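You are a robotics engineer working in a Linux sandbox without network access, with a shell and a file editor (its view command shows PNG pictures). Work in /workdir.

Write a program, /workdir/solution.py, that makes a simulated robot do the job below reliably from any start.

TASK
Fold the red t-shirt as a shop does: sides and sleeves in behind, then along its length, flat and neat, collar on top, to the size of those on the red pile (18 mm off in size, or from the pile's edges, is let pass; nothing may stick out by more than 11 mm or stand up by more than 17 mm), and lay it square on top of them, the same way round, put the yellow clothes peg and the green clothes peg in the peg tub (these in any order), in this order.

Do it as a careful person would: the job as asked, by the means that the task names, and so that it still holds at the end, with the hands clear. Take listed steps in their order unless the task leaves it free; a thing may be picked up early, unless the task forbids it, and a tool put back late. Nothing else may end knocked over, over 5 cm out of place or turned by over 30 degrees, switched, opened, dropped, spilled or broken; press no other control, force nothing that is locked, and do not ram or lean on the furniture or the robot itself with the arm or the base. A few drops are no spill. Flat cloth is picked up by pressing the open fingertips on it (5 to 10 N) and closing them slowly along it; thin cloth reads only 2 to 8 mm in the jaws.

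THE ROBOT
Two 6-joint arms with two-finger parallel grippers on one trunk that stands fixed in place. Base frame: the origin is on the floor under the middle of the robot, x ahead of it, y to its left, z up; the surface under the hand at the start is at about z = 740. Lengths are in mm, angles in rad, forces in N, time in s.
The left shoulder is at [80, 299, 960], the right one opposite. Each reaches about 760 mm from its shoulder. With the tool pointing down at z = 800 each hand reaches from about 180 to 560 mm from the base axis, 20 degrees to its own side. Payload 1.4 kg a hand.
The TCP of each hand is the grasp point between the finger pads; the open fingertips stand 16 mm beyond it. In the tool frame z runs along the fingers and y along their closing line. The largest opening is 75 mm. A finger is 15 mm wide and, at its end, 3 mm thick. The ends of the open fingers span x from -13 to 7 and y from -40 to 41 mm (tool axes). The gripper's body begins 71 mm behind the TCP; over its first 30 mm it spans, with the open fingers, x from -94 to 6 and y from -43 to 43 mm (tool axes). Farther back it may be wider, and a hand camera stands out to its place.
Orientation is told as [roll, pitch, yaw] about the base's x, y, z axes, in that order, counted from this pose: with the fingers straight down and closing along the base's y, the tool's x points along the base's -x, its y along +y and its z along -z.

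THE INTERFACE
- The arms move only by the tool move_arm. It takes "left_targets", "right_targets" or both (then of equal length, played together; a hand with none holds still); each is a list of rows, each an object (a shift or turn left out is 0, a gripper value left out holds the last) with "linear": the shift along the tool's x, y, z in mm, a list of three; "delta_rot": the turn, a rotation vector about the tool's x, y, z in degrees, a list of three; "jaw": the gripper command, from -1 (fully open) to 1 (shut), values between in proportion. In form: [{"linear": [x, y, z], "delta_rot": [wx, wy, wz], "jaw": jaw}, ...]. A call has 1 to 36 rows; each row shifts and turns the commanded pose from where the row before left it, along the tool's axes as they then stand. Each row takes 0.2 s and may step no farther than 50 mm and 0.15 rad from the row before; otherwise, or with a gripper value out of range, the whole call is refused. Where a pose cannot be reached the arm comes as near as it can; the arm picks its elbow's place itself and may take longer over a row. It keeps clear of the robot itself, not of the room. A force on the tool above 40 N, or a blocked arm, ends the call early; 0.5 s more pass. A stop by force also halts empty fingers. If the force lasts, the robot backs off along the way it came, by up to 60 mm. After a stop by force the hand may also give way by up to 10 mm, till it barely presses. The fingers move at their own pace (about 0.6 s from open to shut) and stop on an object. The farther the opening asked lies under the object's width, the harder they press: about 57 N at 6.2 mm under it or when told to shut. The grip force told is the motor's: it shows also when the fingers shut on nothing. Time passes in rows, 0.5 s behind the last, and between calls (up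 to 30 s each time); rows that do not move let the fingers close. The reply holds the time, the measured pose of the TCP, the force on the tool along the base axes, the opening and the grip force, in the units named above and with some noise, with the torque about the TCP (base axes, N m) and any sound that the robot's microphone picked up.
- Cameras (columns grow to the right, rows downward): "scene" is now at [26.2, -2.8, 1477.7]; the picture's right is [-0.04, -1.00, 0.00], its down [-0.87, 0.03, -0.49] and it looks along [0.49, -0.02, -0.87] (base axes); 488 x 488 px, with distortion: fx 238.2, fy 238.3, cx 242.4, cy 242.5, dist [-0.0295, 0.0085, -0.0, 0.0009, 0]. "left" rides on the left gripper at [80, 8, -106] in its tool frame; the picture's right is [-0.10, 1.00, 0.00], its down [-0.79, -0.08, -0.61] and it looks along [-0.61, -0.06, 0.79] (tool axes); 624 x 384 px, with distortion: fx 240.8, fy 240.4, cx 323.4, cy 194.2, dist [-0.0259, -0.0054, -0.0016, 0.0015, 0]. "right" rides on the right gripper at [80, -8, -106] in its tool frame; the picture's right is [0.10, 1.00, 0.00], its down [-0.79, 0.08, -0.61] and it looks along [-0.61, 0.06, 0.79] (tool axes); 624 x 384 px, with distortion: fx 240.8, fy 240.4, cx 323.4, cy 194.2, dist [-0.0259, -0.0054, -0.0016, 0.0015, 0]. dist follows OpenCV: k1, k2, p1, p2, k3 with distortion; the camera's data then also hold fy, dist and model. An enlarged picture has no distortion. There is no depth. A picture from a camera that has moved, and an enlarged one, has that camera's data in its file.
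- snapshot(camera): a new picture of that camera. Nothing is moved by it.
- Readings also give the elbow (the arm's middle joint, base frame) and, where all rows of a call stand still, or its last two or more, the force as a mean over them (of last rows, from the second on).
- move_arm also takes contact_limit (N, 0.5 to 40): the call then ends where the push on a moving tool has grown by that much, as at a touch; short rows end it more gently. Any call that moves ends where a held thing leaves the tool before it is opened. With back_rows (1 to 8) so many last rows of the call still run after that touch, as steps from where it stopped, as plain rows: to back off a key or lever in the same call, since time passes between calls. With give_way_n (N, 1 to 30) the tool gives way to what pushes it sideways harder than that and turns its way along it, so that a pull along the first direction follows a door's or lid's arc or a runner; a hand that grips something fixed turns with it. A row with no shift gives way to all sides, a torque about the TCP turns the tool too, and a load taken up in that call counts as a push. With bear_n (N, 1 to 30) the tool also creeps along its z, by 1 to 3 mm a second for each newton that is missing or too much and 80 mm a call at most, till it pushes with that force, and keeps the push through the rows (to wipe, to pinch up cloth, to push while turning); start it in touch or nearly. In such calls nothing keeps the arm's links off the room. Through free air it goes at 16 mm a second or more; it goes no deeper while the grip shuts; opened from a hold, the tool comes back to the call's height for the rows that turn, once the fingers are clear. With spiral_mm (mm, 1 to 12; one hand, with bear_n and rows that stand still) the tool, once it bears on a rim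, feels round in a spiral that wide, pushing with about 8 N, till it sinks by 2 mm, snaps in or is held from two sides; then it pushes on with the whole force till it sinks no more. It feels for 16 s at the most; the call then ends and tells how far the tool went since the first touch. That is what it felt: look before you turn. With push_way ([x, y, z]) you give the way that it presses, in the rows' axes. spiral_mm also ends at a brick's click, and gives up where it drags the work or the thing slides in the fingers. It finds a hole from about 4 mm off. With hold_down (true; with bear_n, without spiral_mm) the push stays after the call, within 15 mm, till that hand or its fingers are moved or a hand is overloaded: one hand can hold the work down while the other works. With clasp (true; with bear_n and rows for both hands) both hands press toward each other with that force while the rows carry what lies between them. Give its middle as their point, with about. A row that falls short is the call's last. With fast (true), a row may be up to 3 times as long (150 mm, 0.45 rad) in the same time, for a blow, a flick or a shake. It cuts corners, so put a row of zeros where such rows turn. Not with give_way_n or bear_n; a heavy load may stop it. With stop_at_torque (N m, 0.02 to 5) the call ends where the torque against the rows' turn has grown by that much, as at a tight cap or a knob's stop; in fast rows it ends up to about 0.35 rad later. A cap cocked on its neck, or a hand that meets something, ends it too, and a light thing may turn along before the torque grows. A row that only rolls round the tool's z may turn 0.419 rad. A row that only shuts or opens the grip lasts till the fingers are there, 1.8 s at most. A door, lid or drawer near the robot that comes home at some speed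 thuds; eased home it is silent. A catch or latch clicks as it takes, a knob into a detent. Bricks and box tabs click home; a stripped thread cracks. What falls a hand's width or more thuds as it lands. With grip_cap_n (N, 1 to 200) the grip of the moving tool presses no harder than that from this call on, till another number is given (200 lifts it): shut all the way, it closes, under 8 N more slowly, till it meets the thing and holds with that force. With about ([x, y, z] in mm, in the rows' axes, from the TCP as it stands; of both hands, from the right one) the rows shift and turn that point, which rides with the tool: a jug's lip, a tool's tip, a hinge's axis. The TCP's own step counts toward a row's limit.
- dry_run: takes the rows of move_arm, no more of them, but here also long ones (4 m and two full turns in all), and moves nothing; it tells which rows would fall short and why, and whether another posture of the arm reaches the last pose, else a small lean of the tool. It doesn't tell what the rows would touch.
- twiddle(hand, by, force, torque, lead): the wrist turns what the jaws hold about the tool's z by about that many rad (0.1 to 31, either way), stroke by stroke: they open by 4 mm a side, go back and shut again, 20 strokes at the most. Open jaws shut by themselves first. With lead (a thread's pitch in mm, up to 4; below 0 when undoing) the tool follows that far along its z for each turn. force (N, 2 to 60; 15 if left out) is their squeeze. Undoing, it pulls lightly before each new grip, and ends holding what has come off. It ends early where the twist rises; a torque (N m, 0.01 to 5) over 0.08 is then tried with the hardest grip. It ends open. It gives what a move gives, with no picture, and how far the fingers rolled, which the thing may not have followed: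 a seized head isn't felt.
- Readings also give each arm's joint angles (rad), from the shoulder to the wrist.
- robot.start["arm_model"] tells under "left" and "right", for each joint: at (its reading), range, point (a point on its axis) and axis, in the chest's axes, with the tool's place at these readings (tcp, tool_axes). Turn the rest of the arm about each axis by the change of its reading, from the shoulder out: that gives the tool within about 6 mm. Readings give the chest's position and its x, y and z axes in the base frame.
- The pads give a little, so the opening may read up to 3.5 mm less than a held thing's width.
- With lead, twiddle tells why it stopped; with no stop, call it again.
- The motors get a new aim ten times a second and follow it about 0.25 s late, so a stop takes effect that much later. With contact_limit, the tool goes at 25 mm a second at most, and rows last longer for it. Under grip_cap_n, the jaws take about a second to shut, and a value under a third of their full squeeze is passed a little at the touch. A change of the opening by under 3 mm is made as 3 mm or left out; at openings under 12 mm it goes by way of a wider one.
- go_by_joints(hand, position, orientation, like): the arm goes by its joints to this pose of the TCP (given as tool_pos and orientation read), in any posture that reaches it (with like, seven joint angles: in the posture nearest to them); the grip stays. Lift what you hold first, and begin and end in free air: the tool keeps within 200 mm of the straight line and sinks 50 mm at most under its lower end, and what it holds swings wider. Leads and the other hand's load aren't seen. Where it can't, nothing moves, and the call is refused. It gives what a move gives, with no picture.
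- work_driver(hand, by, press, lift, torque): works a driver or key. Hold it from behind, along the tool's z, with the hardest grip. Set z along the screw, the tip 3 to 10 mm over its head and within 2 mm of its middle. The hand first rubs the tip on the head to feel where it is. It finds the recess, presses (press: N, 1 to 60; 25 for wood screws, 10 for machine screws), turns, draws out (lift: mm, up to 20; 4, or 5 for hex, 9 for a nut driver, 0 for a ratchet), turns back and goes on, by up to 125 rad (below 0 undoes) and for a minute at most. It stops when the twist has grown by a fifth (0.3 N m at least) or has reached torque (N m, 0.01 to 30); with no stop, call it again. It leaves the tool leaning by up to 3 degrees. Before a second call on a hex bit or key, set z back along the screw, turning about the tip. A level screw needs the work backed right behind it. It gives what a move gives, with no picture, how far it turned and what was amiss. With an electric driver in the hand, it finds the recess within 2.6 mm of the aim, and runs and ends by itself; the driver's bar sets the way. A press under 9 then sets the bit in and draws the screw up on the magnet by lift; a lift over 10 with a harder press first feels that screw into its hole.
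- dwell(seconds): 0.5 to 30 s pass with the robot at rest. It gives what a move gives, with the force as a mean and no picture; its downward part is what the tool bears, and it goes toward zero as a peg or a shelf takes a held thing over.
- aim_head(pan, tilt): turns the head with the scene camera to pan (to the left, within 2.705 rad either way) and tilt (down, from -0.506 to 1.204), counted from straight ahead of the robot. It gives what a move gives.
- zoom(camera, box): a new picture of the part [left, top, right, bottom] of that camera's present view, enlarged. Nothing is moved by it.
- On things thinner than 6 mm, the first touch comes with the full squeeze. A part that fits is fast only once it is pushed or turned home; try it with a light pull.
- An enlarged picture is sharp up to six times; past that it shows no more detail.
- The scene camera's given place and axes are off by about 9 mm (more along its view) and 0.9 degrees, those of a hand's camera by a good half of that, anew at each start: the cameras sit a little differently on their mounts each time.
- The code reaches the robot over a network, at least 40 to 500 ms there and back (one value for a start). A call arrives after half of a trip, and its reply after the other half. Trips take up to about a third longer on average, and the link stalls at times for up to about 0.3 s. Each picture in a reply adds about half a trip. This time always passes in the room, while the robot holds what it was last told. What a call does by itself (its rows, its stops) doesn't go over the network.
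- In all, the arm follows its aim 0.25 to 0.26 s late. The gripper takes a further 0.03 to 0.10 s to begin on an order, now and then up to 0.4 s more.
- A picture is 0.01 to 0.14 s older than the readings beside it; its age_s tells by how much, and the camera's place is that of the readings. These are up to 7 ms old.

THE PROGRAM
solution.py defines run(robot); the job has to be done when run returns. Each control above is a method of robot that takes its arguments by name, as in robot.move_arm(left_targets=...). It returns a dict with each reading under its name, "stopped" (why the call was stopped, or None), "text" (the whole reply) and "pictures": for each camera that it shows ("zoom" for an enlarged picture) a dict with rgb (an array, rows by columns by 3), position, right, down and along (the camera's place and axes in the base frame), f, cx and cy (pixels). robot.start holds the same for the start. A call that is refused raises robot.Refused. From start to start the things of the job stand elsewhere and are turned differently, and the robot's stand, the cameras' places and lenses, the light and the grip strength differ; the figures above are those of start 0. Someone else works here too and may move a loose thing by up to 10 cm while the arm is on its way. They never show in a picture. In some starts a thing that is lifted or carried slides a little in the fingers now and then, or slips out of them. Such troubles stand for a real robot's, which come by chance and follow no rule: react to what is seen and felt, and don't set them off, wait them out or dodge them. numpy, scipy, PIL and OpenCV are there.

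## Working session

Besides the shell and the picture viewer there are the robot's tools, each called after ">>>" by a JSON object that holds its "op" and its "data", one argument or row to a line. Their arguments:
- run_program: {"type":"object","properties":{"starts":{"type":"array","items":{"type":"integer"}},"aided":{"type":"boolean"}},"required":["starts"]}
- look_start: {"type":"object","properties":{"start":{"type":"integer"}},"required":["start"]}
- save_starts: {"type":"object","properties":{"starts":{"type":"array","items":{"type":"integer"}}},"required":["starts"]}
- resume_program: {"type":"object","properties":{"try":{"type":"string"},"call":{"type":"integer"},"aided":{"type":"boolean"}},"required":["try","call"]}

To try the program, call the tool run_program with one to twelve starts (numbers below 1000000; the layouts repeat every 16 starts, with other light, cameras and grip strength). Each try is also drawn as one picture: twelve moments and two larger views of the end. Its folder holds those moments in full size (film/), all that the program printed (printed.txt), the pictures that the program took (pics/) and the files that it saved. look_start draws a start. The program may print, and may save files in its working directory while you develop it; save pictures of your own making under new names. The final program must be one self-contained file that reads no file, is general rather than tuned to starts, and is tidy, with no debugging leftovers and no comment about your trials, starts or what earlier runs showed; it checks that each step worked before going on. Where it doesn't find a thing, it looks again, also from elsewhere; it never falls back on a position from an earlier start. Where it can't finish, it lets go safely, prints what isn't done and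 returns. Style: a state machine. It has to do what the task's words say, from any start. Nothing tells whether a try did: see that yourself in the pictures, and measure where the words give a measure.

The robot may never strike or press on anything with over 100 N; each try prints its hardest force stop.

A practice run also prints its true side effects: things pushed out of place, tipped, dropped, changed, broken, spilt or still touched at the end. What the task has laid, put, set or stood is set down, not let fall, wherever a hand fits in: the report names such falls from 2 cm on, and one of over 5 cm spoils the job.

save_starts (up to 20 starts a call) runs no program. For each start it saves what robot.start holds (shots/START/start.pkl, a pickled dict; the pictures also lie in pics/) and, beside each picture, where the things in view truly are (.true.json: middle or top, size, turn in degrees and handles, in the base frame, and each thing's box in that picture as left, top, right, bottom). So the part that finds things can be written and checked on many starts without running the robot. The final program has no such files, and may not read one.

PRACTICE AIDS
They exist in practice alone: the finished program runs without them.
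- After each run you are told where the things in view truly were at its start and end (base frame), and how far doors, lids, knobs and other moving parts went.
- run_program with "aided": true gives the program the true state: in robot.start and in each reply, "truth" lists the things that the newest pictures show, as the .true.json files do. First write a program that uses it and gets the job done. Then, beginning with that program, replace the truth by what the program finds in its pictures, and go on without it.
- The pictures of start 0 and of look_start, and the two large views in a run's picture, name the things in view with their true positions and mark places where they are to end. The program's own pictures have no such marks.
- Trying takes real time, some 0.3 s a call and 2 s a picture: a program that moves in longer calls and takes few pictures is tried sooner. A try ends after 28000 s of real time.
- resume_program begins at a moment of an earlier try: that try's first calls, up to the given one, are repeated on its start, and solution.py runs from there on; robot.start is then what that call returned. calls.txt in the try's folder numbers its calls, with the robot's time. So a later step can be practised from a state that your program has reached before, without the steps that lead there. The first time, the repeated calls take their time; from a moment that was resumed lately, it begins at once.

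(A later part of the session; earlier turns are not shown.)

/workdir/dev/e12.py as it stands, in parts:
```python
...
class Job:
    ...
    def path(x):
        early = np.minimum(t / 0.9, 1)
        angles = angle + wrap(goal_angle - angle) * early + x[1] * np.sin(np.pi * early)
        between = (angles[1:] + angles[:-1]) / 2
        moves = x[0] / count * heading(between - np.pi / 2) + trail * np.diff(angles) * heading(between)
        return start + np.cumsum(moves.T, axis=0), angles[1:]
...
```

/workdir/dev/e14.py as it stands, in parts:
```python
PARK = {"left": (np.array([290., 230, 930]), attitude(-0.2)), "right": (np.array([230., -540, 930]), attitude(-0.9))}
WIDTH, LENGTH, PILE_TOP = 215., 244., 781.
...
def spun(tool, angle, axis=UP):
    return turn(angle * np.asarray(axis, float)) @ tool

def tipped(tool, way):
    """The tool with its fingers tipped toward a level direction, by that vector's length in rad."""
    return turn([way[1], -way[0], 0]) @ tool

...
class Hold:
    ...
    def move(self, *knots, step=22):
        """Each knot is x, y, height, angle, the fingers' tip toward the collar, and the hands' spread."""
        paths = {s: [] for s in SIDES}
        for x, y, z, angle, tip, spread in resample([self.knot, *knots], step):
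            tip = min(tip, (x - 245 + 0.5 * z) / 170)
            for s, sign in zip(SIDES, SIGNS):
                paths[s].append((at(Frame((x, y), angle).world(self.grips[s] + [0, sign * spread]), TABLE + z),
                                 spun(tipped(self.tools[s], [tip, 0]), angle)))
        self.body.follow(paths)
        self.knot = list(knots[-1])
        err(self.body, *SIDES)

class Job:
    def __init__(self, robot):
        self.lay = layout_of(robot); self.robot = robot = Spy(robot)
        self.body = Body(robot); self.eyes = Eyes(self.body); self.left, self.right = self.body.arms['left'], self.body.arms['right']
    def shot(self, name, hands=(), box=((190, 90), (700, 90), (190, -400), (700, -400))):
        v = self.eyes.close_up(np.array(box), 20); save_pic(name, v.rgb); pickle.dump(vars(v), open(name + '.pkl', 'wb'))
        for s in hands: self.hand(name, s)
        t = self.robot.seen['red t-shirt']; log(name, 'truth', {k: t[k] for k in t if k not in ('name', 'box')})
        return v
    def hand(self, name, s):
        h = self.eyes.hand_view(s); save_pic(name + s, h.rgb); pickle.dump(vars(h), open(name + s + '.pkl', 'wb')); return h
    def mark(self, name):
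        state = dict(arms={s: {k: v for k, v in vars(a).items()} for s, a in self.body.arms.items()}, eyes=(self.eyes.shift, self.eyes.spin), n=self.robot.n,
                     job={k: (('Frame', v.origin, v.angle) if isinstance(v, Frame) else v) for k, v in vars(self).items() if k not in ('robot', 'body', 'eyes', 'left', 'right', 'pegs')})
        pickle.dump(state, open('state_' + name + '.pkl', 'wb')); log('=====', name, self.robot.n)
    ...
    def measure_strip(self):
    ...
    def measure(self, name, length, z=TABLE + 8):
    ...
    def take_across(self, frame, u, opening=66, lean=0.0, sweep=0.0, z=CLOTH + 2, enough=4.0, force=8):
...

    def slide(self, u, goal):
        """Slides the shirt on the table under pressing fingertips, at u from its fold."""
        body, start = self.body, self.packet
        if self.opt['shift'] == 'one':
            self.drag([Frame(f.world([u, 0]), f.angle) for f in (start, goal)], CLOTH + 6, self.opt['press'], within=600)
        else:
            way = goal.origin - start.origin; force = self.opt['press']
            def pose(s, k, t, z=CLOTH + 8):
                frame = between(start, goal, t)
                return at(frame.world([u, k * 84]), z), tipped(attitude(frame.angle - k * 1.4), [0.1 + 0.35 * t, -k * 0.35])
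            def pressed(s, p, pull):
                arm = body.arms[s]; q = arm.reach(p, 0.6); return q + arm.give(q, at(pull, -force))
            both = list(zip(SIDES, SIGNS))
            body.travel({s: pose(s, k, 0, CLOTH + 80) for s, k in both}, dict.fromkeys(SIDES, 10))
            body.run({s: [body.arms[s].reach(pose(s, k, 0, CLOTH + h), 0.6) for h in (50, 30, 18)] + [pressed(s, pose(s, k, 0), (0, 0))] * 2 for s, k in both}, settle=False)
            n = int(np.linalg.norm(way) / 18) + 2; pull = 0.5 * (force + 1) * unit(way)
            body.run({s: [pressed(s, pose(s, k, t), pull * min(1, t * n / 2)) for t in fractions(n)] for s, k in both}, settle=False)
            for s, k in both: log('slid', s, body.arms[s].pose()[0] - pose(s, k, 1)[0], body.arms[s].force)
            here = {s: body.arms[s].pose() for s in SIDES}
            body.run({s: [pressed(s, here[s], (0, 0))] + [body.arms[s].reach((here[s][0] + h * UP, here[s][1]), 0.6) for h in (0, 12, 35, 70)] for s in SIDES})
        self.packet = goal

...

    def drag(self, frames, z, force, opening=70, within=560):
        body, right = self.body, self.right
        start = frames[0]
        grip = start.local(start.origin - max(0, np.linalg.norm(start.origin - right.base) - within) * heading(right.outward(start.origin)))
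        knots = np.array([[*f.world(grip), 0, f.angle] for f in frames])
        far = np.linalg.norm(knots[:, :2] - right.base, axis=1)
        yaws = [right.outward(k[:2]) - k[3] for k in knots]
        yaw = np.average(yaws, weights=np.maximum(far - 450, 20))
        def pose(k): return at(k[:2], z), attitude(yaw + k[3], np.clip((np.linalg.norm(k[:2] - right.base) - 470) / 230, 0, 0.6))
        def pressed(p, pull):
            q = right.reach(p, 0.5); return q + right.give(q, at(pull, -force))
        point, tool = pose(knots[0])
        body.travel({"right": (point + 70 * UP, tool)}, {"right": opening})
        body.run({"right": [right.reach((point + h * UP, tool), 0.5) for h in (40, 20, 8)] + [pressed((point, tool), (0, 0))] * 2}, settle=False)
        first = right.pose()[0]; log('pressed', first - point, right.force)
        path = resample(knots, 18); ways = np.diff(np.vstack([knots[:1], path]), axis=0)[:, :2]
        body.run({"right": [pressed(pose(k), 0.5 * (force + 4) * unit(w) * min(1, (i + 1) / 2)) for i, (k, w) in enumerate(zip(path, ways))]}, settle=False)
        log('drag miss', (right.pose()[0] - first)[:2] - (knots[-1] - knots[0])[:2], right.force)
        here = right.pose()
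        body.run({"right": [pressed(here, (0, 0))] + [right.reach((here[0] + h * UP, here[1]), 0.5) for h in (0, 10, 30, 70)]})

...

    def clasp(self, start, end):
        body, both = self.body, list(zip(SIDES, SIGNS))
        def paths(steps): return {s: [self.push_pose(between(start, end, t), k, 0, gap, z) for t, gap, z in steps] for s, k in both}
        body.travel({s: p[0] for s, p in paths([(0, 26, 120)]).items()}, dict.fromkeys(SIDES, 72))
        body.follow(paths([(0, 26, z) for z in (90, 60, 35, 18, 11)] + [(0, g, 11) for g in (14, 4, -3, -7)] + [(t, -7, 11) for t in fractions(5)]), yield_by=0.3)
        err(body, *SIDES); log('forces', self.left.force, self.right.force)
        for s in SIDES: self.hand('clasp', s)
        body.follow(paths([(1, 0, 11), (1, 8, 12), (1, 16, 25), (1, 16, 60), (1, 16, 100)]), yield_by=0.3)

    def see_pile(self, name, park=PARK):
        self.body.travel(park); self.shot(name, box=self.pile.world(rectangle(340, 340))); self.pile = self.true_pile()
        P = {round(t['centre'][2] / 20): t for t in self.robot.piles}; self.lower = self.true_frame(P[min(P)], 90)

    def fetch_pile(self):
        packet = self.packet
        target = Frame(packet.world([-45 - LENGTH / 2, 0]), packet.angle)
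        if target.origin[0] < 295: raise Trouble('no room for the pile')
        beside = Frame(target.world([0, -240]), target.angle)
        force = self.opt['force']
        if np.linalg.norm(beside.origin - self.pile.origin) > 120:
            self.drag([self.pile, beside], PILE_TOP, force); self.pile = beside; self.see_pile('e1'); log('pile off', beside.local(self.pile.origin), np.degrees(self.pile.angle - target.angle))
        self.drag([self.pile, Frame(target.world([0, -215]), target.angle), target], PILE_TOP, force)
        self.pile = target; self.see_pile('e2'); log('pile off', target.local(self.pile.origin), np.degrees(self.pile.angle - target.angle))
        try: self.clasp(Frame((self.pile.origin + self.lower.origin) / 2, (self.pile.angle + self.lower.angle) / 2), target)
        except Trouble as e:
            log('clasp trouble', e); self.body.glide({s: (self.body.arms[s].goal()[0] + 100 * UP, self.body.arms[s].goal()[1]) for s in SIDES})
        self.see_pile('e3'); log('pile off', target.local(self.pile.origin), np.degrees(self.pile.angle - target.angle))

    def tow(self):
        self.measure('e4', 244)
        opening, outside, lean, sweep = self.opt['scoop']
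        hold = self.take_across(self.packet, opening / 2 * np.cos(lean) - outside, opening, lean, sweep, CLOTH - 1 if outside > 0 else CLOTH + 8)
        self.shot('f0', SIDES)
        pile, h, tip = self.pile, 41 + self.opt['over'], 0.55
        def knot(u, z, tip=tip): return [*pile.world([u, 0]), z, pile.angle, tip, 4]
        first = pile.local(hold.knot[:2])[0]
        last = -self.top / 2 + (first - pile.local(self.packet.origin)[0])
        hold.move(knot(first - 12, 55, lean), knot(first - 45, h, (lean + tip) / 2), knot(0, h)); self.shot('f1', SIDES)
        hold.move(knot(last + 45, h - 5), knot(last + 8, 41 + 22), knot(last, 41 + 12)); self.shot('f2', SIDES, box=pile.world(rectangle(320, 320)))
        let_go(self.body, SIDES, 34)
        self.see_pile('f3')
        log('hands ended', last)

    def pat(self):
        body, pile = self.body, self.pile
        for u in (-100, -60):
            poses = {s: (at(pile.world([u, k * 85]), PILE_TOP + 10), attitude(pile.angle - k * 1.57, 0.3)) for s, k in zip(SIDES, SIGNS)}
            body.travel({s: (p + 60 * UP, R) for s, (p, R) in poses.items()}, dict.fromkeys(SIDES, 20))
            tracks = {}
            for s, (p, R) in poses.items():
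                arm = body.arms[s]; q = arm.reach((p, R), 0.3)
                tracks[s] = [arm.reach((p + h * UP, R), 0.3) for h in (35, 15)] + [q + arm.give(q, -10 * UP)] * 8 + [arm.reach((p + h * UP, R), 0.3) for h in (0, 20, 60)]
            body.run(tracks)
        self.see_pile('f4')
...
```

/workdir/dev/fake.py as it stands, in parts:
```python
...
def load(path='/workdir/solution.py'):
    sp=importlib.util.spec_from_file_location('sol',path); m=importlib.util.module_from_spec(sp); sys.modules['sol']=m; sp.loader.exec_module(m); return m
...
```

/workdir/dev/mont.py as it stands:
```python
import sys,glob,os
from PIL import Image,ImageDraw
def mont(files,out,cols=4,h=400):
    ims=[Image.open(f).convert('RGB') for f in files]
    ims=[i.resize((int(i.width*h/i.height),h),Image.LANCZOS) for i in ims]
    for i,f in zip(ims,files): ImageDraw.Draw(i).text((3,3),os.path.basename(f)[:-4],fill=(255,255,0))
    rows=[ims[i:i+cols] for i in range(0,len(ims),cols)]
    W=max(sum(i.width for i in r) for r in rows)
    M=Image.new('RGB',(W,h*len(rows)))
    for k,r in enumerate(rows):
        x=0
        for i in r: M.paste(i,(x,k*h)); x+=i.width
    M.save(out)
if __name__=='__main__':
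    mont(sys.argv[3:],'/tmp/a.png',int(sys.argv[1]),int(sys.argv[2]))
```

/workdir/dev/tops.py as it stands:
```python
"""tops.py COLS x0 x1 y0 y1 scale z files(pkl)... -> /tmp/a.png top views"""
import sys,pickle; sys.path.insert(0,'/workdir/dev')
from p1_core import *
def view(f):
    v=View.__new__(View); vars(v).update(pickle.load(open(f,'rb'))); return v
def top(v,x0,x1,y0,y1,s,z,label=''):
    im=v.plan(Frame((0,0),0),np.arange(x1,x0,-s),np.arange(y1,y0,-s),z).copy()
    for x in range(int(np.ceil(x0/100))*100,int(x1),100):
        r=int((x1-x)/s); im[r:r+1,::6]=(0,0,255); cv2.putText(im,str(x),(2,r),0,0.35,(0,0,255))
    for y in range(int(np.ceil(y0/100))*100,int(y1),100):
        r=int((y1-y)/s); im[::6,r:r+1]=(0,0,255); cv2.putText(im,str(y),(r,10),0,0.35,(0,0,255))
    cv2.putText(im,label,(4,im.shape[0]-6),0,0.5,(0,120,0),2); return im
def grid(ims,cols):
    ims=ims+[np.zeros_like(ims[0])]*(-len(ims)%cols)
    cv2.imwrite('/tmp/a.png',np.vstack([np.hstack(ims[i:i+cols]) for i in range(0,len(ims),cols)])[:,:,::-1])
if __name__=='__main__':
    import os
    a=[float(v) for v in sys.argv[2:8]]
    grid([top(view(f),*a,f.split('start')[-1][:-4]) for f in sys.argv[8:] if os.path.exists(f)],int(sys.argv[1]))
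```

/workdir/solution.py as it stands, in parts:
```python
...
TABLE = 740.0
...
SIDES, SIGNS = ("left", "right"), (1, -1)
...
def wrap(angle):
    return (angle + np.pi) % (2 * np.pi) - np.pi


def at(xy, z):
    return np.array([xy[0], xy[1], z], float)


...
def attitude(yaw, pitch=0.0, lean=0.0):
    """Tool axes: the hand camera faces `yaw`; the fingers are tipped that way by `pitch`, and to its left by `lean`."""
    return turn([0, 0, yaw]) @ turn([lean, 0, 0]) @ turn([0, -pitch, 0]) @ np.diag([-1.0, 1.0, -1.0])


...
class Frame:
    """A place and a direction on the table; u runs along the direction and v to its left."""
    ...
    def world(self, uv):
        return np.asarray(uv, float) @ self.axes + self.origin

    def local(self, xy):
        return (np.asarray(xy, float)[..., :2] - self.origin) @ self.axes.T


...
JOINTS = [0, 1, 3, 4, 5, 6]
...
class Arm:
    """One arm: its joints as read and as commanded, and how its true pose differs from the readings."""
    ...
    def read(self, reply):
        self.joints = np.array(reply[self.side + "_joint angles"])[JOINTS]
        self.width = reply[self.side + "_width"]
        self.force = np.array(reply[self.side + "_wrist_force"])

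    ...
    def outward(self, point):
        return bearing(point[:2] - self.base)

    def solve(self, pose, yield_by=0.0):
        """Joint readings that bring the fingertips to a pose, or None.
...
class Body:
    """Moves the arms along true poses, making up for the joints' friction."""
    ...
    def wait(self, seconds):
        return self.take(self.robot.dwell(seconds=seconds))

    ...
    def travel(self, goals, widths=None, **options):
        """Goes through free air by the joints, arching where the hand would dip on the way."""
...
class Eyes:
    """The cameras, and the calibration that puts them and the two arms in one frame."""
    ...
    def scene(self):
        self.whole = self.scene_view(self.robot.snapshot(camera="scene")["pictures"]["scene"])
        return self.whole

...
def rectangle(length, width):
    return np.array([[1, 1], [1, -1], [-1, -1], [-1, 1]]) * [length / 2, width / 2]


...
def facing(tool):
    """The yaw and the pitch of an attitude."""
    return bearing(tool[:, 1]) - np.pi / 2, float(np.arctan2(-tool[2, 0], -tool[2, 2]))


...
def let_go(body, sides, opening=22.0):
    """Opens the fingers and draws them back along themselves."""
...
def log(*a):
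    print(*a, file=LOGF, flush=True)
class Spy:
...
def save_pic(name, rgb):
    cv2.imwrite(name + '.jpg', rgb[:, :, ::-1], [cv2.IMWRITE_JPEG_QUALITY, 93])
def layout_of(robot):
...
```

```bash
cd /workdir && python3 dev/mont.py 4 380 runs/026_start4/{d0,f0,f1,f2,f3,f1left,f2right,g0}.jpg; python3 -c "
import json
for t in json.load(open('shots/4/pics/000_scene.true.json'))['things']: print(t)
"; grep -h '^d0 truth\|^d1 truth\|^b3 truth' runs/026_start{0,1,2,3,9,12,15}/log.txt | cut -c1-330
```

```text
{'name': 'red t-shirt', 'centre': [494.0, -295.0, 742.0], 'corners': [[621.0, -569.0, 743.0], [621.0, -21.0, 743.0], [234.0, -113.0, 742.0], [234.0, -477.0, 743.0]], 'top_z': 747.0, 'own_corners': [[234.0, -113.0, 742.0], [234.0, -477.0, 743.0], [621.0, -569.0, 743.0], [621.0, -21.0, 743.0]], 'lies_open': 1.0, 'neck': [718.0, -295.0, 742.0], 'box': [179, 168, 325, 283]}
{'name': 'yellow clothes peg', 'centre': [322.0, 144.0, 748.0], 'size': [80.0, 23.0, 16.0], 'yaw': -77.0, 'tilt': 0, 'foot_top_z': [740.0, 756.0], 'box': [147, 282, 171, 301]}
{'name': 'tub', 'top': [485.0, 90.0, 744.0], 'size': [123.0, 88.0], 'yaw': -90.0}
{'name': 'green clothes peg', 'centre': [310.0, 54.0, 748.0], 'size': [80.0, 23.0, 16.0], 'yaw': -146.0, 'tilt': 0, 'foot_top_z': [740.0, 756.0], 'box': [175, 273, 196, 290]}
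{'name': 'peg tub', 'centre': [485.0, 90.0, 760.0], 'size': [135.0, 100.0, 40.0], 'yaw': -90.0, 'tilt': 0, 'foot_top_z': [740.0, 780.0], 'box': [172, 240, 179, 252]}
b3 truth {'centre': [488.0, -107.0, 751.0], 'corners': [[671.0, -161.0, 748.0], [640.0, 22.0, 749.0], [358.0, -24.0, 762.0], [379.0, -230.0, 745.0]], 'top_z': 792.0, 'own_corners': [[440.0, -84.0, 759.0], [434.0, -167.0, 766.0], [565.0, -56.0, 741.0], [576.0, -138.0, 745.0]], 'lies_open': 0.37, 'neck': [663.0, -86.0, 742.0]}
d0 truth {'centre': [613.0, -117.0, 754.0], 'corners': [[804.0, -168.0, 743.0], [768.0, -2.0, 748.0], [518.0, -15.0, 788.0], [522.0, -228.0, 783.0]], 'top_z': 795.0, 'own_corners': [[532.0, -83.0, 776.0], [526.0, -171.0, 777.0], [663.0, -84.0, 741.0], [680.0, -153.0, 745.0]], 'lies_open': 0.34, 'neck': [784.0, -110.0, 742.0]}
d1 truth {'centre': [637.0, -113.0, 753.0], 'corners': [[823.0, -177.0, 747.0], [799.0, 7.0, 747.0], [525.0, -20.0, 749.0], [530.0, -224.0, 741.0]], 'top_z': 798.0, 'own_corners': [[547.0, -80.0, 779.0], [548.0, -172.0, 780.0], [701.0, -78.0, 741.0], [717.0, -146.0, 745.0]], 'lies_open': 0.36, 'neck': [818.0, -101.0, 742.0]}
b3 truth {'centre': [458.0, -121.0, 748.0], 'corners': [[659.0, -204.0, 749.0], [634.0, 3.0, 744.0], [296.0, -36.0, 756.0], [295.0, -241.0, 757.0]], 'top_z': 772.0, 'own_corners': [[376.0, -87.0, 741.0], [380.0, -176.0, 743.0], [562.0, -59.0, 741.0], [571.0, -141.0, 744.0]], 'lies_open': 0.44, 'neck': [657.0, -100.0, 742.0]}
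d0 truth {'centre': [332.0, -139.0, 753.0], 'corners': [[454.0, -249.0, 743.0], [457.0, -35.0, 749.0], [244.0, -30.0, 768.0], [238.0, -243.0, 753.0]], 'top_z': 783.0, 'own_corners': [[368.0, -95.0, 753.0], [402.0, -186.0, 754.0], [379.0, -100.0, 753.0], [380.0, -178.0, 759.0]], 'lies_open': 0.29, 'neck': [465.0, -140.0, 742.0]}
d1 truth {'centre': [637.0, -135.0, 753.0], 'corners': [[763.0, -242.0, 744.0], [757.0, -26.0, 749.0], [543.0, -30.0, 768.0], [542.0, -239.0, 753.0]], 'top_z': 782.0, 'own_corners': [[671.0, -87.0, 751.0], [713.0, -180.0, 752.0], [683.0, -94.0, 752.0], [689.0, -171.0, 757.0]], 'lies_open': 0.29, 'neck': [769.0, -132.0, 742.0]}
b3 truth {'centre': [454.0, -102.0, 748.0], 'corners': [[661.0, -160.0, 750.0], [626.0, 34.0, 749.0], [280.0, -22.0, 765.0], [286.0, -223.0, 749.0]], 'top_z': 775.0, 'own_corners': [[367.0, -80.0, 748.0], [358.0, -164.0, 748.0], [575.0, -70.0, 741.0], [563.0, -139.0, 749.0]], 'lies_open': 0.47, 'neck': [655.0, -66.0, 742.0]}
d0 truth {'centre': [309.0, -120.0, 754.0], 'corners': [[447.0, -207.0, 748.0], [438.0, -13.0, 755.0], [205.0, -17.0, 748.0], [224.0, -232.0, 756.0]], 'top_z': 790.0, 'own_corners': [[365.0, -77.0, 751.0], [356.0, -165.0, 756.0], [376.0, -107.0, 741.0], [359.0, -162.0, 763.0]], 'lies_open': 0.31, 'neck': [449.0, -111.0, 742.0]}
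d1 truth {'centre': [645.0, -111.0, 754.0], 'corners': [[787.0, -191.0, 747.0], [766.0, 3.0, 751.0], [537.0, -15.0, 748.0], [566.0, -229.0, 753.0]], 'top_z': 791.0, 'own_corners': [[699.0, -72.0, 747.0], [693.0, -141.0, 756.0], [710.0, -90.0, 741.0], [695.0, -148.0, 765.0]], 'lies_open': 0.31, 'neck': [785.0, -96.0, 742.0]}
b3 truth {'centre': [479.0, -123.0, 751.0], 'corners': [[655.0, -206.0, 748.0], [634.0, -1.0, 751.0], [352.0, -32.0, 758.0], [348.0, -239.0, 749.0]], 'top_z': 786.0, 'own_corners': [[432.0, -87.0, 762.0], [416.0, -177.0, 770.0], [564.0, -71.0, 741.0], [563.0, -147.0, 744.0]], 'lies_open': 0.38, 'neck': [656.0, -103.0, 742.0]}
d0 truth {'centre': [577.0, -139.0, 754.0], 'corners': [[748.0, -51.0, 752.0], [488.0, -22.0, 751.0], [485.0, -238.0, 785.0], [727.0, -257.0, 748.0]], 'top_z': 799.0, 'own_corners': [[505.0, -89.0, 780.0], [485.0, -178.0, 776.0], [662.0, -104.0, 741.0], [647.0, -180.0, 745.0]], 'lies_open': 0.33, 'neck': [749.0, -155.0, 742.0]}
b3 truth {'centre': [501.0, -136.0, 750.0], 'corners': [[675.0, -226.0, 749.0], [665.0, -16.0, 746.0], [365.0, -48.0, 750.0], [361.0, -241.0, 750.0]], 'top_z': 781.0, 'own_corners': [[441.0, -115.0, 763.0], [427.0, -196.0, 765.0], [583.0, -75.0, 741.0], [601.0, -179.0, 746.0]], 'lies_open': 0.38, 'neck': [686.0, -124.0, 742.0]}
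d0 truth {'centre': [586.0, -147.0, 754.0], 'corners': [[760.0, -73.0, 749.0], [506.0, -34.0, 744.0], [479.0, -217.0, 745.0], [716.0, -278.0, 751.0]], 'top_z': 796.0, 'own_corners': [[509.0, -112.0, 776.0], [505.0, -182.0, 757.0], [659.0, -108.0, 741.0], [651.0, -209.0, 746.0]], 'lies_open': 0.32, 'neck': [753.0, -183.0, 742.0]}
d1 truth {'centre': [616.0, -146.0, 752.0], 'corners': [[796.0, -57.0, 749.0], [507.0, -34.0, 745.0], [484.0, -225.0, 745.0], [774.0, -267.0, 750.0]], 'top_z': 797.0, 'own_corners': [[526.0, -116.0, 772.0], [507.0, -181.0, 757.0], [700.0, -104.0, 741.0], [703.0, -204.0, 746.0]], 'lies_open': 0.37, 'neck': [800.0, -168.0, 742.0]}
b3 truth {'centre': [481.0, -133.0, 748.0], 'corners': [[686.0, -210.0, 754.0], [669.0, -26.0, 752.0], [315.0, -40.0, 752.0], [308.0, -239.0, 757.0]], 'top_z': 772.0, 'own_corners': [[409.0, -88.0, 743.0], [395.0, -179.0, 742.0], [586.0, -76.0, 741.0], [594.0, -178.0, 746.0]], 'lies_open': 0.44, 'neck': [685.0, -136.0, 742.0]}
d0 truth {'centre': [318.0, -134.0, 753.0], 'corners': [[441.0, -44.0, 761.0], [222.0, -35.0, 761.0], [211.0, -235.0, 754.0], [434.0, -233.0, 755.0]], 'top_z': 782.0, 'own_corners': [[365.0, -87.0, 757.0], [356.0, -177.0, 759.0], [366.0, -91.0, 746.0], [356.0, -177.0, 767.0]], 'lies_open': 0.28, 'neck': [444.0, -153.0, 742.0]}
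d1 truth {'centre': [668.0, -141.0, 753.0], 'corners': [[793.0, -230.0, 755.0], [788.0, -47.0, 759.0], [570.0, -46.0, 766.0], [565.0, -244.0, 759.0]], 'top_z': 785.0, 'own_corners': [[713.0, -92.0, 757.0], [706.0, -184.0, 758.0], [714.0, -97.0, 746.0], [706.0, -183.0, 766.0]], 'lies_open': 0.29, 'neck': [793.0, -157.0, 742.0]}
b3 truth {'centre': [465.0, -114.0, 748.0], 'corners': [[688.0, -152.0, 743.0], [642.0, 14.0, 747.0], [300.0, -25.0, 756.0], [293.0, -232.0, 760.0]], 'top_z': 769.0, 'own_corners': [[383.0, -97.0, 746.0], [376.0, -171.0, 745.0], [566.0, -53.0, 741.0], [583.0, -150.0, 747.0]], 'lies_open': 0.45, 'neck': [666.0, -95.0, 742.0]}
d0 truth {'centre': [319.0, -141.0, 754.0], 'corners': [[453.0, -54.0, 747.0], [239.0, -25.0, 748.0], [218.0, -233.0, 751.0], [456.0, -224.0, 742.0]], 'top_z': 785.0, 'own_corners': [[349.0, -100.0, 757.0], [356.0, -184.0, 760.0], [372.0, -107.0, 756.0], [362.0, -188.0, 768.0]], 'lies_open': 0.27, 'neck': [447.0, -165.0, 742.0]}
d1 truth {'centre': [623.0, -128.0, 753.0], 'corners': [[753.0, -32.0, 747.0], [536.0, -17.0, 746.0], [527.0, -225.0, 748.0], [766.0, -203.0, 742.0]], 'top_z': 782.0, 'own_corners': [[652.0, -87.0, 757.0], [664.0, -167.0, 761.0], [675.0, -92.0, 755.0], [670.0, -171.0, 768.0]], 'lies_open': 0.27, 'neck': [754.0, -144.0, 742.0]}
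```

View /tmp/a.png

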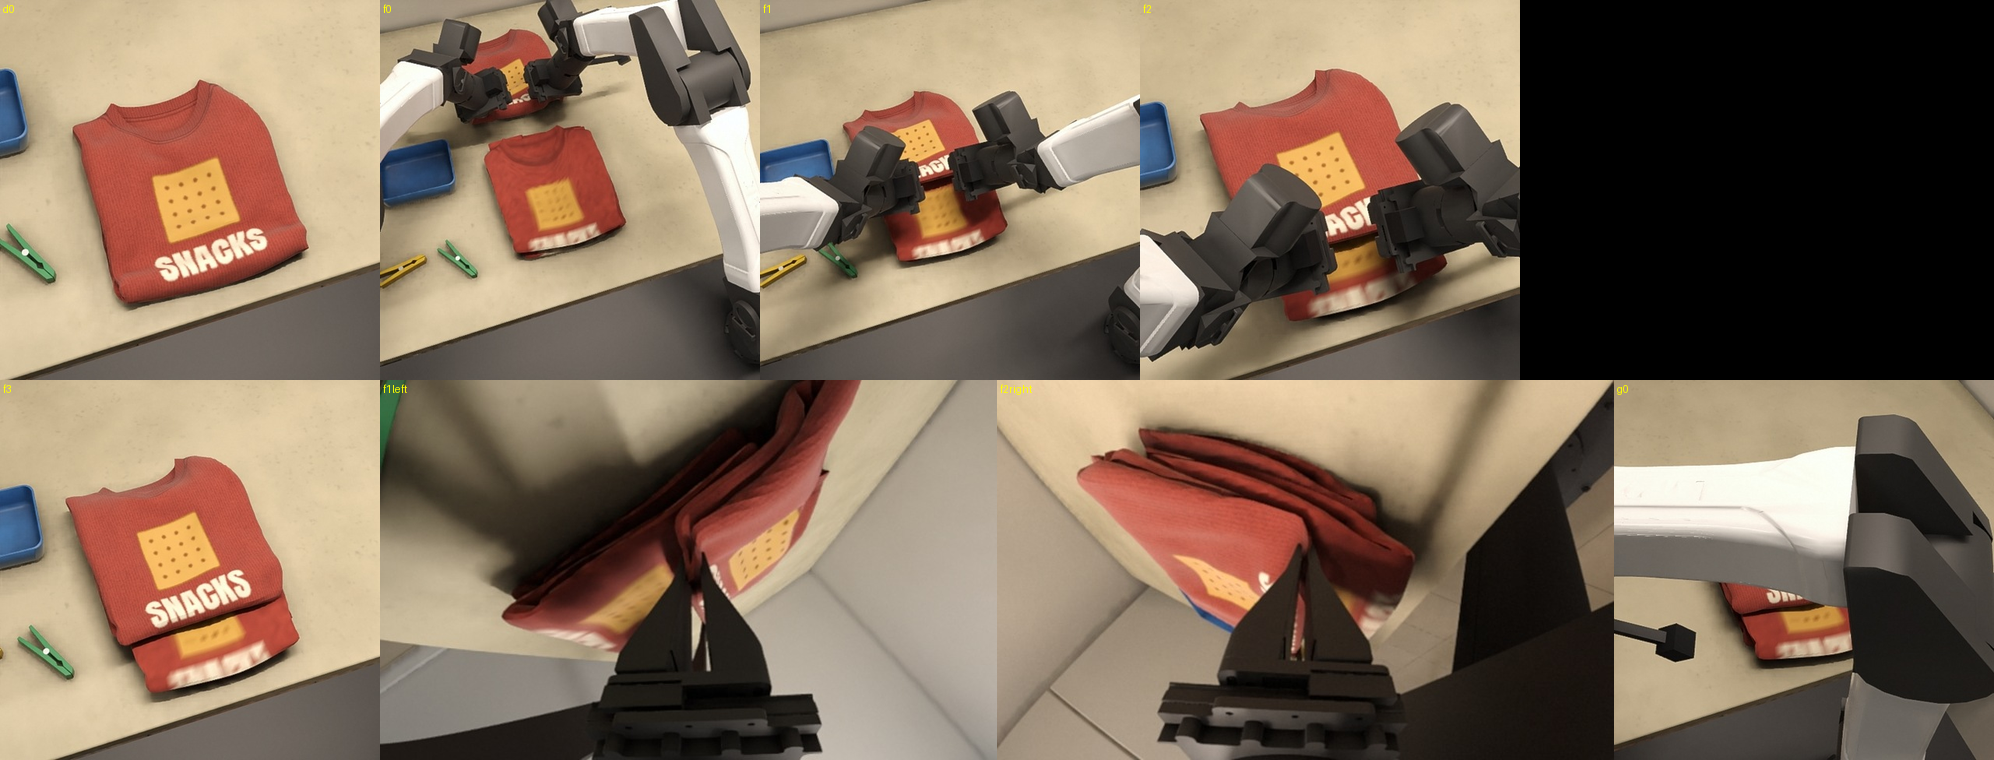

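```bash
cd /workdir && sed -n '1,4p;205,222p' runs/026_start4/calls.txt | cut -c1-200; wc -l runs/026_start4/calls.txt; grep -n '#21[0-6] ' runs/026_start4/log.txt | cut -c1-200; python3 dev/tops.py 4 180 640 -320 40 1.0 781 runs/026_start4/{e4,f1,f2,f3}.pkl runs/026_start15/{e4,f1,f2,f3}.pkl
```

```text
1 0.1 s dry_run
2 2.9 s move_arm
3 4.1 s aim_head
4 4.2 s snapshot
205 259.7 s dry_run
206 263.5 s move_arm
207 263.6 s snapshot
208 263.8 s snapshot
209 263.9 s dry_run
210 266.0 s move_arm
211 266.1 s dry_run
212 271.7 s move_arm
213 271.8 s zoom
214 272.0 s dry_run
215 273.2 s move_arm
216 273.3 s zoom
217 273.9 s dry_run
218 279.5 s move_arm
219 279.6 s dry_run
220 281.1 s move_arm
221 281.2 s dry_run
222 285.0 s move_arm
274 runs/026_start4/calls.txt
213:  #210 t=266.0 move_arm 7  l:w71.8 F[-0.6, 0.4, 2.0] r:w70.2 F[-2.0, 0.5, 0.6]  
214:  #212 t=271.7 move_arm 25  l:w71.8 F[-0.1, -0.1, 0.3] r:w70.2 F[0.4, -0.2, 0.4]  
215:  #213 t=271.7 zoom  {'camera': 'scene', 'box': [181, 205, 313, 337]}   
220:  #215 t=273.2 move_arm 3  l:w71.8 F[-1.1, -0.3, -0.2] r:w70.2 F[0.9, 0.0, 0.6]  
221:  #216 t=273.2 zoom  {'camera': 'scene', 'box': [177, 166, 269, 259]}   
```

View /tmp/a.png

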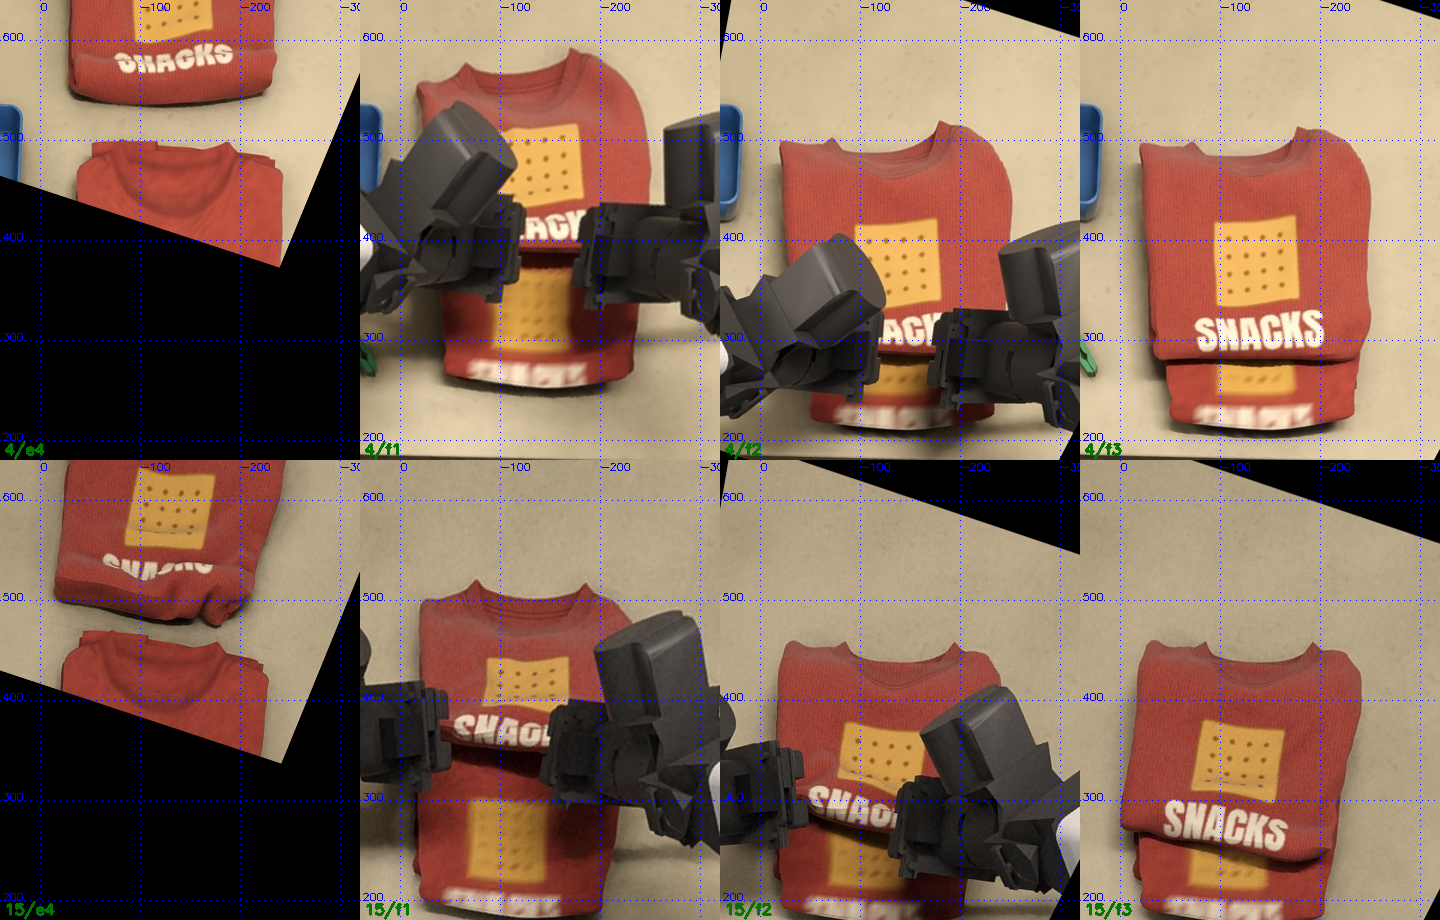

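```bash
cd /workdir && ls runs/024_start4/*.jpg | xargs -n1 basename | tr '\n' ' '; python3 dev/mont.py 5 300 runs/026_start4/{b1left,c1left,c1right,c2left,c2right}.jpg runs/026_start1/{b1right,c1left,c1right,c2left,c2right}.jpg runs/026_start12/{b1right,c1left,c1right,c2left,c2right}.jpg; python3 - <<'E'
from PIL import Image
im=Image.open('/tmp/a.png'); print(im.size); im.resize((2000,int(im.height*2000/im.width))).save('/tmp/a.png')
E
```

```text
c2.jpg c2left.jpg c2right.jpg c3.jpg d0.jpg e1.jpg e1right.jpg e2.jpg e3.jpg e4.jpg e4right.jpg f0right.jpg f1.jpg r0.jpg s0.jpg (2435, 900)
```

View /tmp/a.png

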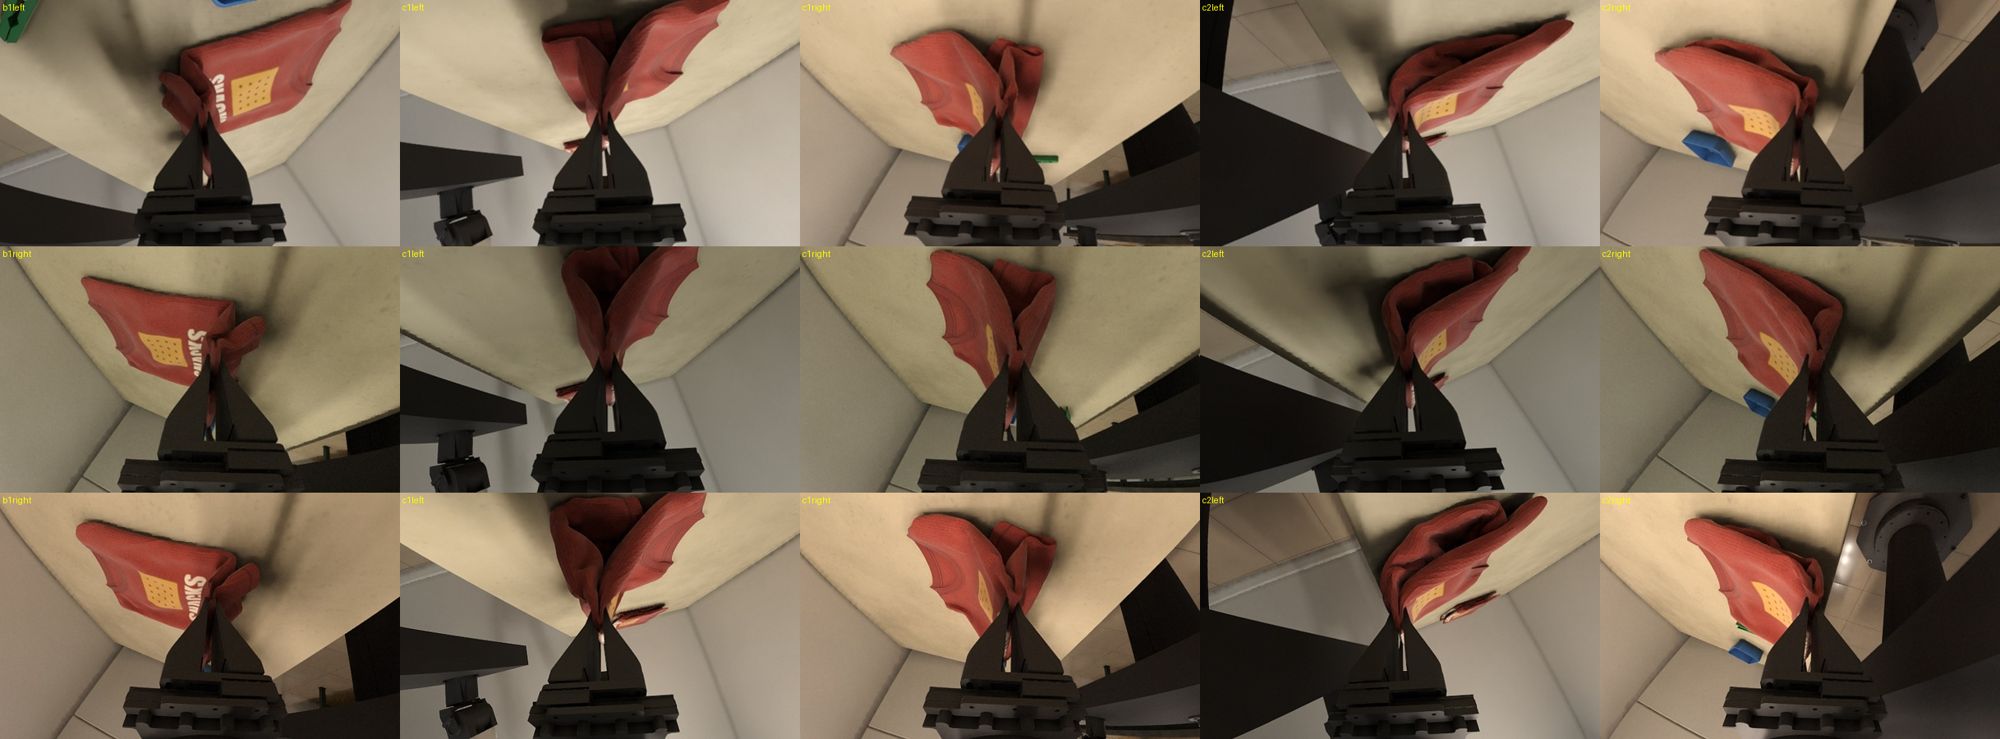

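```bash
cd /workdir && cat > dev/build.py <<'E'
"""build.py MAIN [RUN STEP]... : solution.py from the parts, with saved states of runs embedded for resume_program"""
import sys,glob,pickle,base64,zlib,os,re
main=sys.argv[1]; S=[]
for run,step in zip(sys.argv[2::2],sys.argv[3::2]):
    out=[]
    for d in sorted(glob.glob(f'/workdir/runs/{run}*'),key=lambda d:int(re.findall(r'\d+',d)[-1])):
        f=f'{d}/state_{step}.pkl'
        if not os.path.exists(f): continue
        s=pickle.load(open(f,'rb')); s['step']=step
        moves=[int(l.split()[0]) for l in open(d+'/calls.txt') if l.split()[-1] in('move_arm','dwell','aim_head') and int(l.split()[0])<=s['n']]
        s['n']=moves[-1]; S.append(s); out.append(f"{os.path.basename(d)}:{s['n']}")
    print(step,*out)
parts=[open(f'/workdir/dev/{p}.py').read() for p in ('p1_core','p2_cloth','devlog')]
parts.append(f"\nimport base64, zlib\nSTATES = pickle.loads(zlib.decompress(base64.b64decode({base64.b64encode(zlib.compress(pickle.dumps(S)))!r})))\n")
parts.append(open(f'/workdir/dev/{main}.py').read())
open('/workdir/solution.py','w').write(''.join(parts))
E
python3 - <<'E'
s=open('/workdir/dev/e14.py').read()
def cut(s,a,b):
    i=s.index(a); j=s.index(b,i); return s[:i]+s[j:]
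# hold: limit the wrist's roll
s=s.replace('''            tip = min(tip, (x - 245 + 0.5 * z) / 170)
            for s, sign in zip(SIDES, SIGNS):
                paths[s].append((at(Frame((x, y), angle).world(self.grips[s] + [0, sign * spread]), TABLE + z),
                                 spun(tipped(self.tools[s], [tip, 0]), angle)))
''','''            tip = min(tip, (x - 245 + 0.5 * z) / 170 + np.clip((z - 35) / 50, 0, 0.3))
            for s, sign in zip(SIDES, SIGNS):
                point = at(Frame((x, y), angle).world(self.grips[s] + [0, sign * spread]), TABLE + z)
                roll = wrap(facing(self.tools[s])[0] + angle - self.body.arms[s].outward(point))
                tool = spun(self.tools[s], np.clip(roll, -1.7, 1.7) - roll)
                paths[s].append((point, spun(tipped(tool, [tip, 0]), angle)))
''')
s=s.replace('''        self.lay = layout_of(robot); self.robot = robot = Spy(robot)
        self.body = Body(robot); self.eyes = Eyes(self.body); self.left, self.right = self.body.arms['left'], self.body.arms['right']
''','''        self.robot = robot = Spy(robot); self.first = 'setup'
        if robot.start['time_s'] < 1:
            self.lay = layout_of(robot); self.body = Body(robot); self.eyes = Eyes(self.body)
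        else:
            state = min(STATES, key=lambda s: sum(np.abs(s['arms'][h]['joints'] - np.array(robot.start[h + '_joint angles'])[JOINTS]).sum() for h in SIDES))
            self.body = Body.__new__(Body); self.body.robot = robot; self.body.arms = {h: Arm.__new__(Arm) for h in SIDES}
            for h in SIDES: vars(self.body.arms[h]).update(state['arms'][h])
            self.eyes = Eyes(self.body); self.eyes.shift, self.eyes.spin = state['eyes']; robot.n = state['n']
            vars(self).update({k: Frame(*v[1:]) if isinstance(v, tuple) and v and isinstance(v[0], str) else v for k, v in state['job'].items()})
            self.first = state['step']; self.eyes.scene()
        self.left, self.right = self.body.arms['left'], self.body.arms['right']
''')
s=cut(s,'    def slide(self','    def drag(self')
s=cut(s,'    def clasp(self','    def see_pile')
s=s[:s.index('    def fetch_pile')]
s=s.replace("t = self.robot.seen['red t-shirt']; log(name, 'truth', {k: t[k] for k in t if k not in ('name', 'box')})","t = self.robot.seen['red t-shirt']; log(name, 'truth', 'top', t['top_z'], 'neck', t.get('neck'), 'own', np.array(t.get('own_corners', 0)).astype(int).tolist())")
s+='''    def fetch_pile(self):
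        self.measure_strip()
        x = max(337, self.shirt.origin[0] + 68)
        edge = self.strip.world(self.outline); edge = edge[(edge[:, 0] < x + 150), 1].min()
        target = Frame((x, edge - WIDTH / 2 - 22), max(0.0, self.strip.angle))
        log('target', target.origin)
        self.drag([self.pile, target], PILE_TOP, 9)
        self.pile = target; self.see_pile('e1'); log('pile off', target.local(self.pile.origin), np.degrees(self.pile.angle - target.angle))

    def tuck(self):
        u = self.opt['t1']
        hold = self.take_across(self.strip, u)
        x, y, _, angle = hold.knot[:4]; line = Frame((x, y), self.strip.angle)
        def knot(u, z, tip): return [*line.world([u, 0]), z, line.angle, tip, 4]
        hold.move(knot(u - 5, u - 12, 0.35), knot(u - 25, u - 35, 0.5), knot(24, 30, 0.5), knot(10, 12, 0.5))
        let_go(self.body, SIDES, 30)
        self.packet = Frame(line.world([-12, 0]), line.angle)
        self.measure('b3', 390)

    def roll(self):
        opt, pile = self.opt, self.pile
        if opt['t1'] == 0: self.packet, self.top = self.strip, self.length
        hold = self.take_across(self.packet, self.top - opt['half'])
        x, y, _, angle = hold.knot[:4]; line = Frame((x, y), angle)
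        def knot(u, z, tip): return [*line.world([u, 0]), z, line.angle, tip, 4]
        def over(u, z, tip): return [*pile.world([u, 0]), 41 + z, pile.angle, tip, 4]
        h, back = opt['h'], max(opt['back'], 240 - x)
        log('roll from', x, 'back', back)
        hold.move(knot(-40, 0.7 * h, 0.1), knot(min(-41, back + 60), h, 0.2), knot(back, h, 0.4)); self.shot('c1', SIDES)
        hold.move(knot(back + opt['peel'] * (250 - h), 250, 0.1), knot(back + opt['peel'] * (250 - h) + 20, 305, 0.1)); self.shot('c2', SIDES)
        far = LENGTH / 2 + opt['delta']
        while self.left.solve((at(pile.world([far, 84]), 781 + 262), attitude(-1.57, 0.3)), 1.2) is None: far -= 3
        log('far', far - LENGTH / 2)
        hold.move(over(far - 8, 268, 0.1), over(far, 262, 0.1), step=opt['step']); self.body.wait(1.0); self.shot('c3', SIDES)
        k = opt['slack']
        hold.move(over(far, 228, 0.1), over(65 + k, 200, 0.2), over(-15 + k, 136, 0.35), step=16); self.shot('c4', SIDES)
        hold.move(over(-80 + k / 2, 57, 0.5), over(-103, 14, 0.5), step=16); self.shot('f2', SIDES, box=pile.world(rectangle(320, 320)))
        let_go(self.body, SIDES, 34)
        self.see_pile('f3'); log('pile moved', pile.local(self.pile.origin), np.degrees(self.pile.angle - pile.angle))
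        self.side_views('f3')

    def side_views(self, name):
        pile = self.pile
        for side, k in zip(SIDES, SIGNS):
            try:
                self.body.travel({side: (at(pile.world([20, k * 130]), 900), attitude(pile.angle - k * 1.3, 0.15))}); self.hand(name, side)
            except Trouble as e: log('no view', e)
            self.body.travel({side: PARK[side]})

def V(t1=100, h=130, back=-200, peel=0.8, delta=40, slack=0, step=22, half=252): return dict(locals(), pitch=0.6)
VARIANTS = {0: V(), 1: V(peel=0, delta=20), 2: V(h=100, slack=15), 3: V(t1=0, h=170, back=-60), 4: V(), 5: V(t1=120, h=100),
            6: V(h=150, back=-120, peel=0.3), 7: V(t1=80, delta=60), 8: V(t1=120, peel=0, slack=15), 9: V(h=100, peel=0.4, delta=60), 12: V(delta=20), 15: V(t1=0, h=130, back=-200)}

def run(robot):
    job = Job(robot)
    job.opt = dict(VARIANTS.get(job.lay, VARIANTS[0])); log(job.opt)
    names = ['setup', 'clear_pegs', 'take_up', 'fold_sides', 'fetch_pile', 'tuck', 'roll']
    first = {'tuck': 'fetch_pile'}.get(job.first, job.first) if not hasattr(job, 'lower') else job.first
    try:
        for name in names[names.index(first):]:
            if name == 'tuck' and not job.opt['t1']: continue
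            job.mark(name); getattr(job, name)()
        job.mark('end')
    except Trouble as e:
        print('trouble in', name, str(e)[:200]); log('trouble', e); save_pic('trouble', job.eyes.scene().rgb)
    print('t', job.robot.t)
'''
open('/workdir/dev/e15.py','w').write(s)
E
python3 dev/build.py e15 026 tuck && python3 dev/t_fake.py 0 4 5 12 15 3 && grep -v '^  #' /tmp/f/log.txt | grep 'far\|roll from\|target\|trouble\|no view' | cut -c1-150
```

```text
tuck 026_start0:116 026_start1:106 026_start2:127 026_start3:111 026_start4:106 026_start5:127 026_start6:106 026_start7:106 026_start8:116 026_start9:116 026_start12:116 026_start15:116
0
   gap -1 wrist upper 8 12 move:932 roll:1215
   gap 2 wrist upper 3 8 let_go:806 roll:1216
t 151.29999999999987
4
   gap -4 wrist upper 8 12 move:932 roll:1215
   gap 6 wrist upper 0 1 grip:354 let_go:800 roll:1216
   gap -1 wrist upper 1 7 let_go:806 roll:1216
t 153.2999999999998
5
   gap -5 wrist upper 8 12 move:932 roll:1215
   gap 6 wrist upper 0 1 grip:354 let_go:800 roll:1216
   gap -1 wrist upper 1 7 let_go:806 roll:1216
t 168.69999999999905
12
   gap -7 left rail plate 9 12 move:932 roll:1215
   gap 7 wrist upper 0 1 grip:354 let_go:800 roll:1216
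   gap -4 wrist upper 3 8 let_go:806 roll:1216
t 153.6999999999998
15
   gap -2 wrist upper 8 12 move:932 roll:1215
   gap 1 wrist upper 3 8 let_go:806 roll:1216
t 120.70000000000098
3
   gap -2 wrist upper 8 12 move:932 roll:1215
   gap 1 wrist upper 3 8 let_go:806 roll:1216
t 120.90000000000099
target [ 337.  -338.5]
roll from 429.67647058823536 back -189.67647058823536
far 40.0
target [ 337. -351.]
roll from 429.67647058823536 back -189.67647058823536
far 40.0
target [ 337. -353.]
roll from 464.30555882547736 back -200
far 40.0
target [ 352. -343.]
roll from 463.70079957380847 back -200
far 20.0
target [ 337.  -339.3]
roll from 457.24954503759096 back -200
far 40.0
target [ 337.  -338.5]
roll from 451.67647058823536 back -60
far 40.0
```

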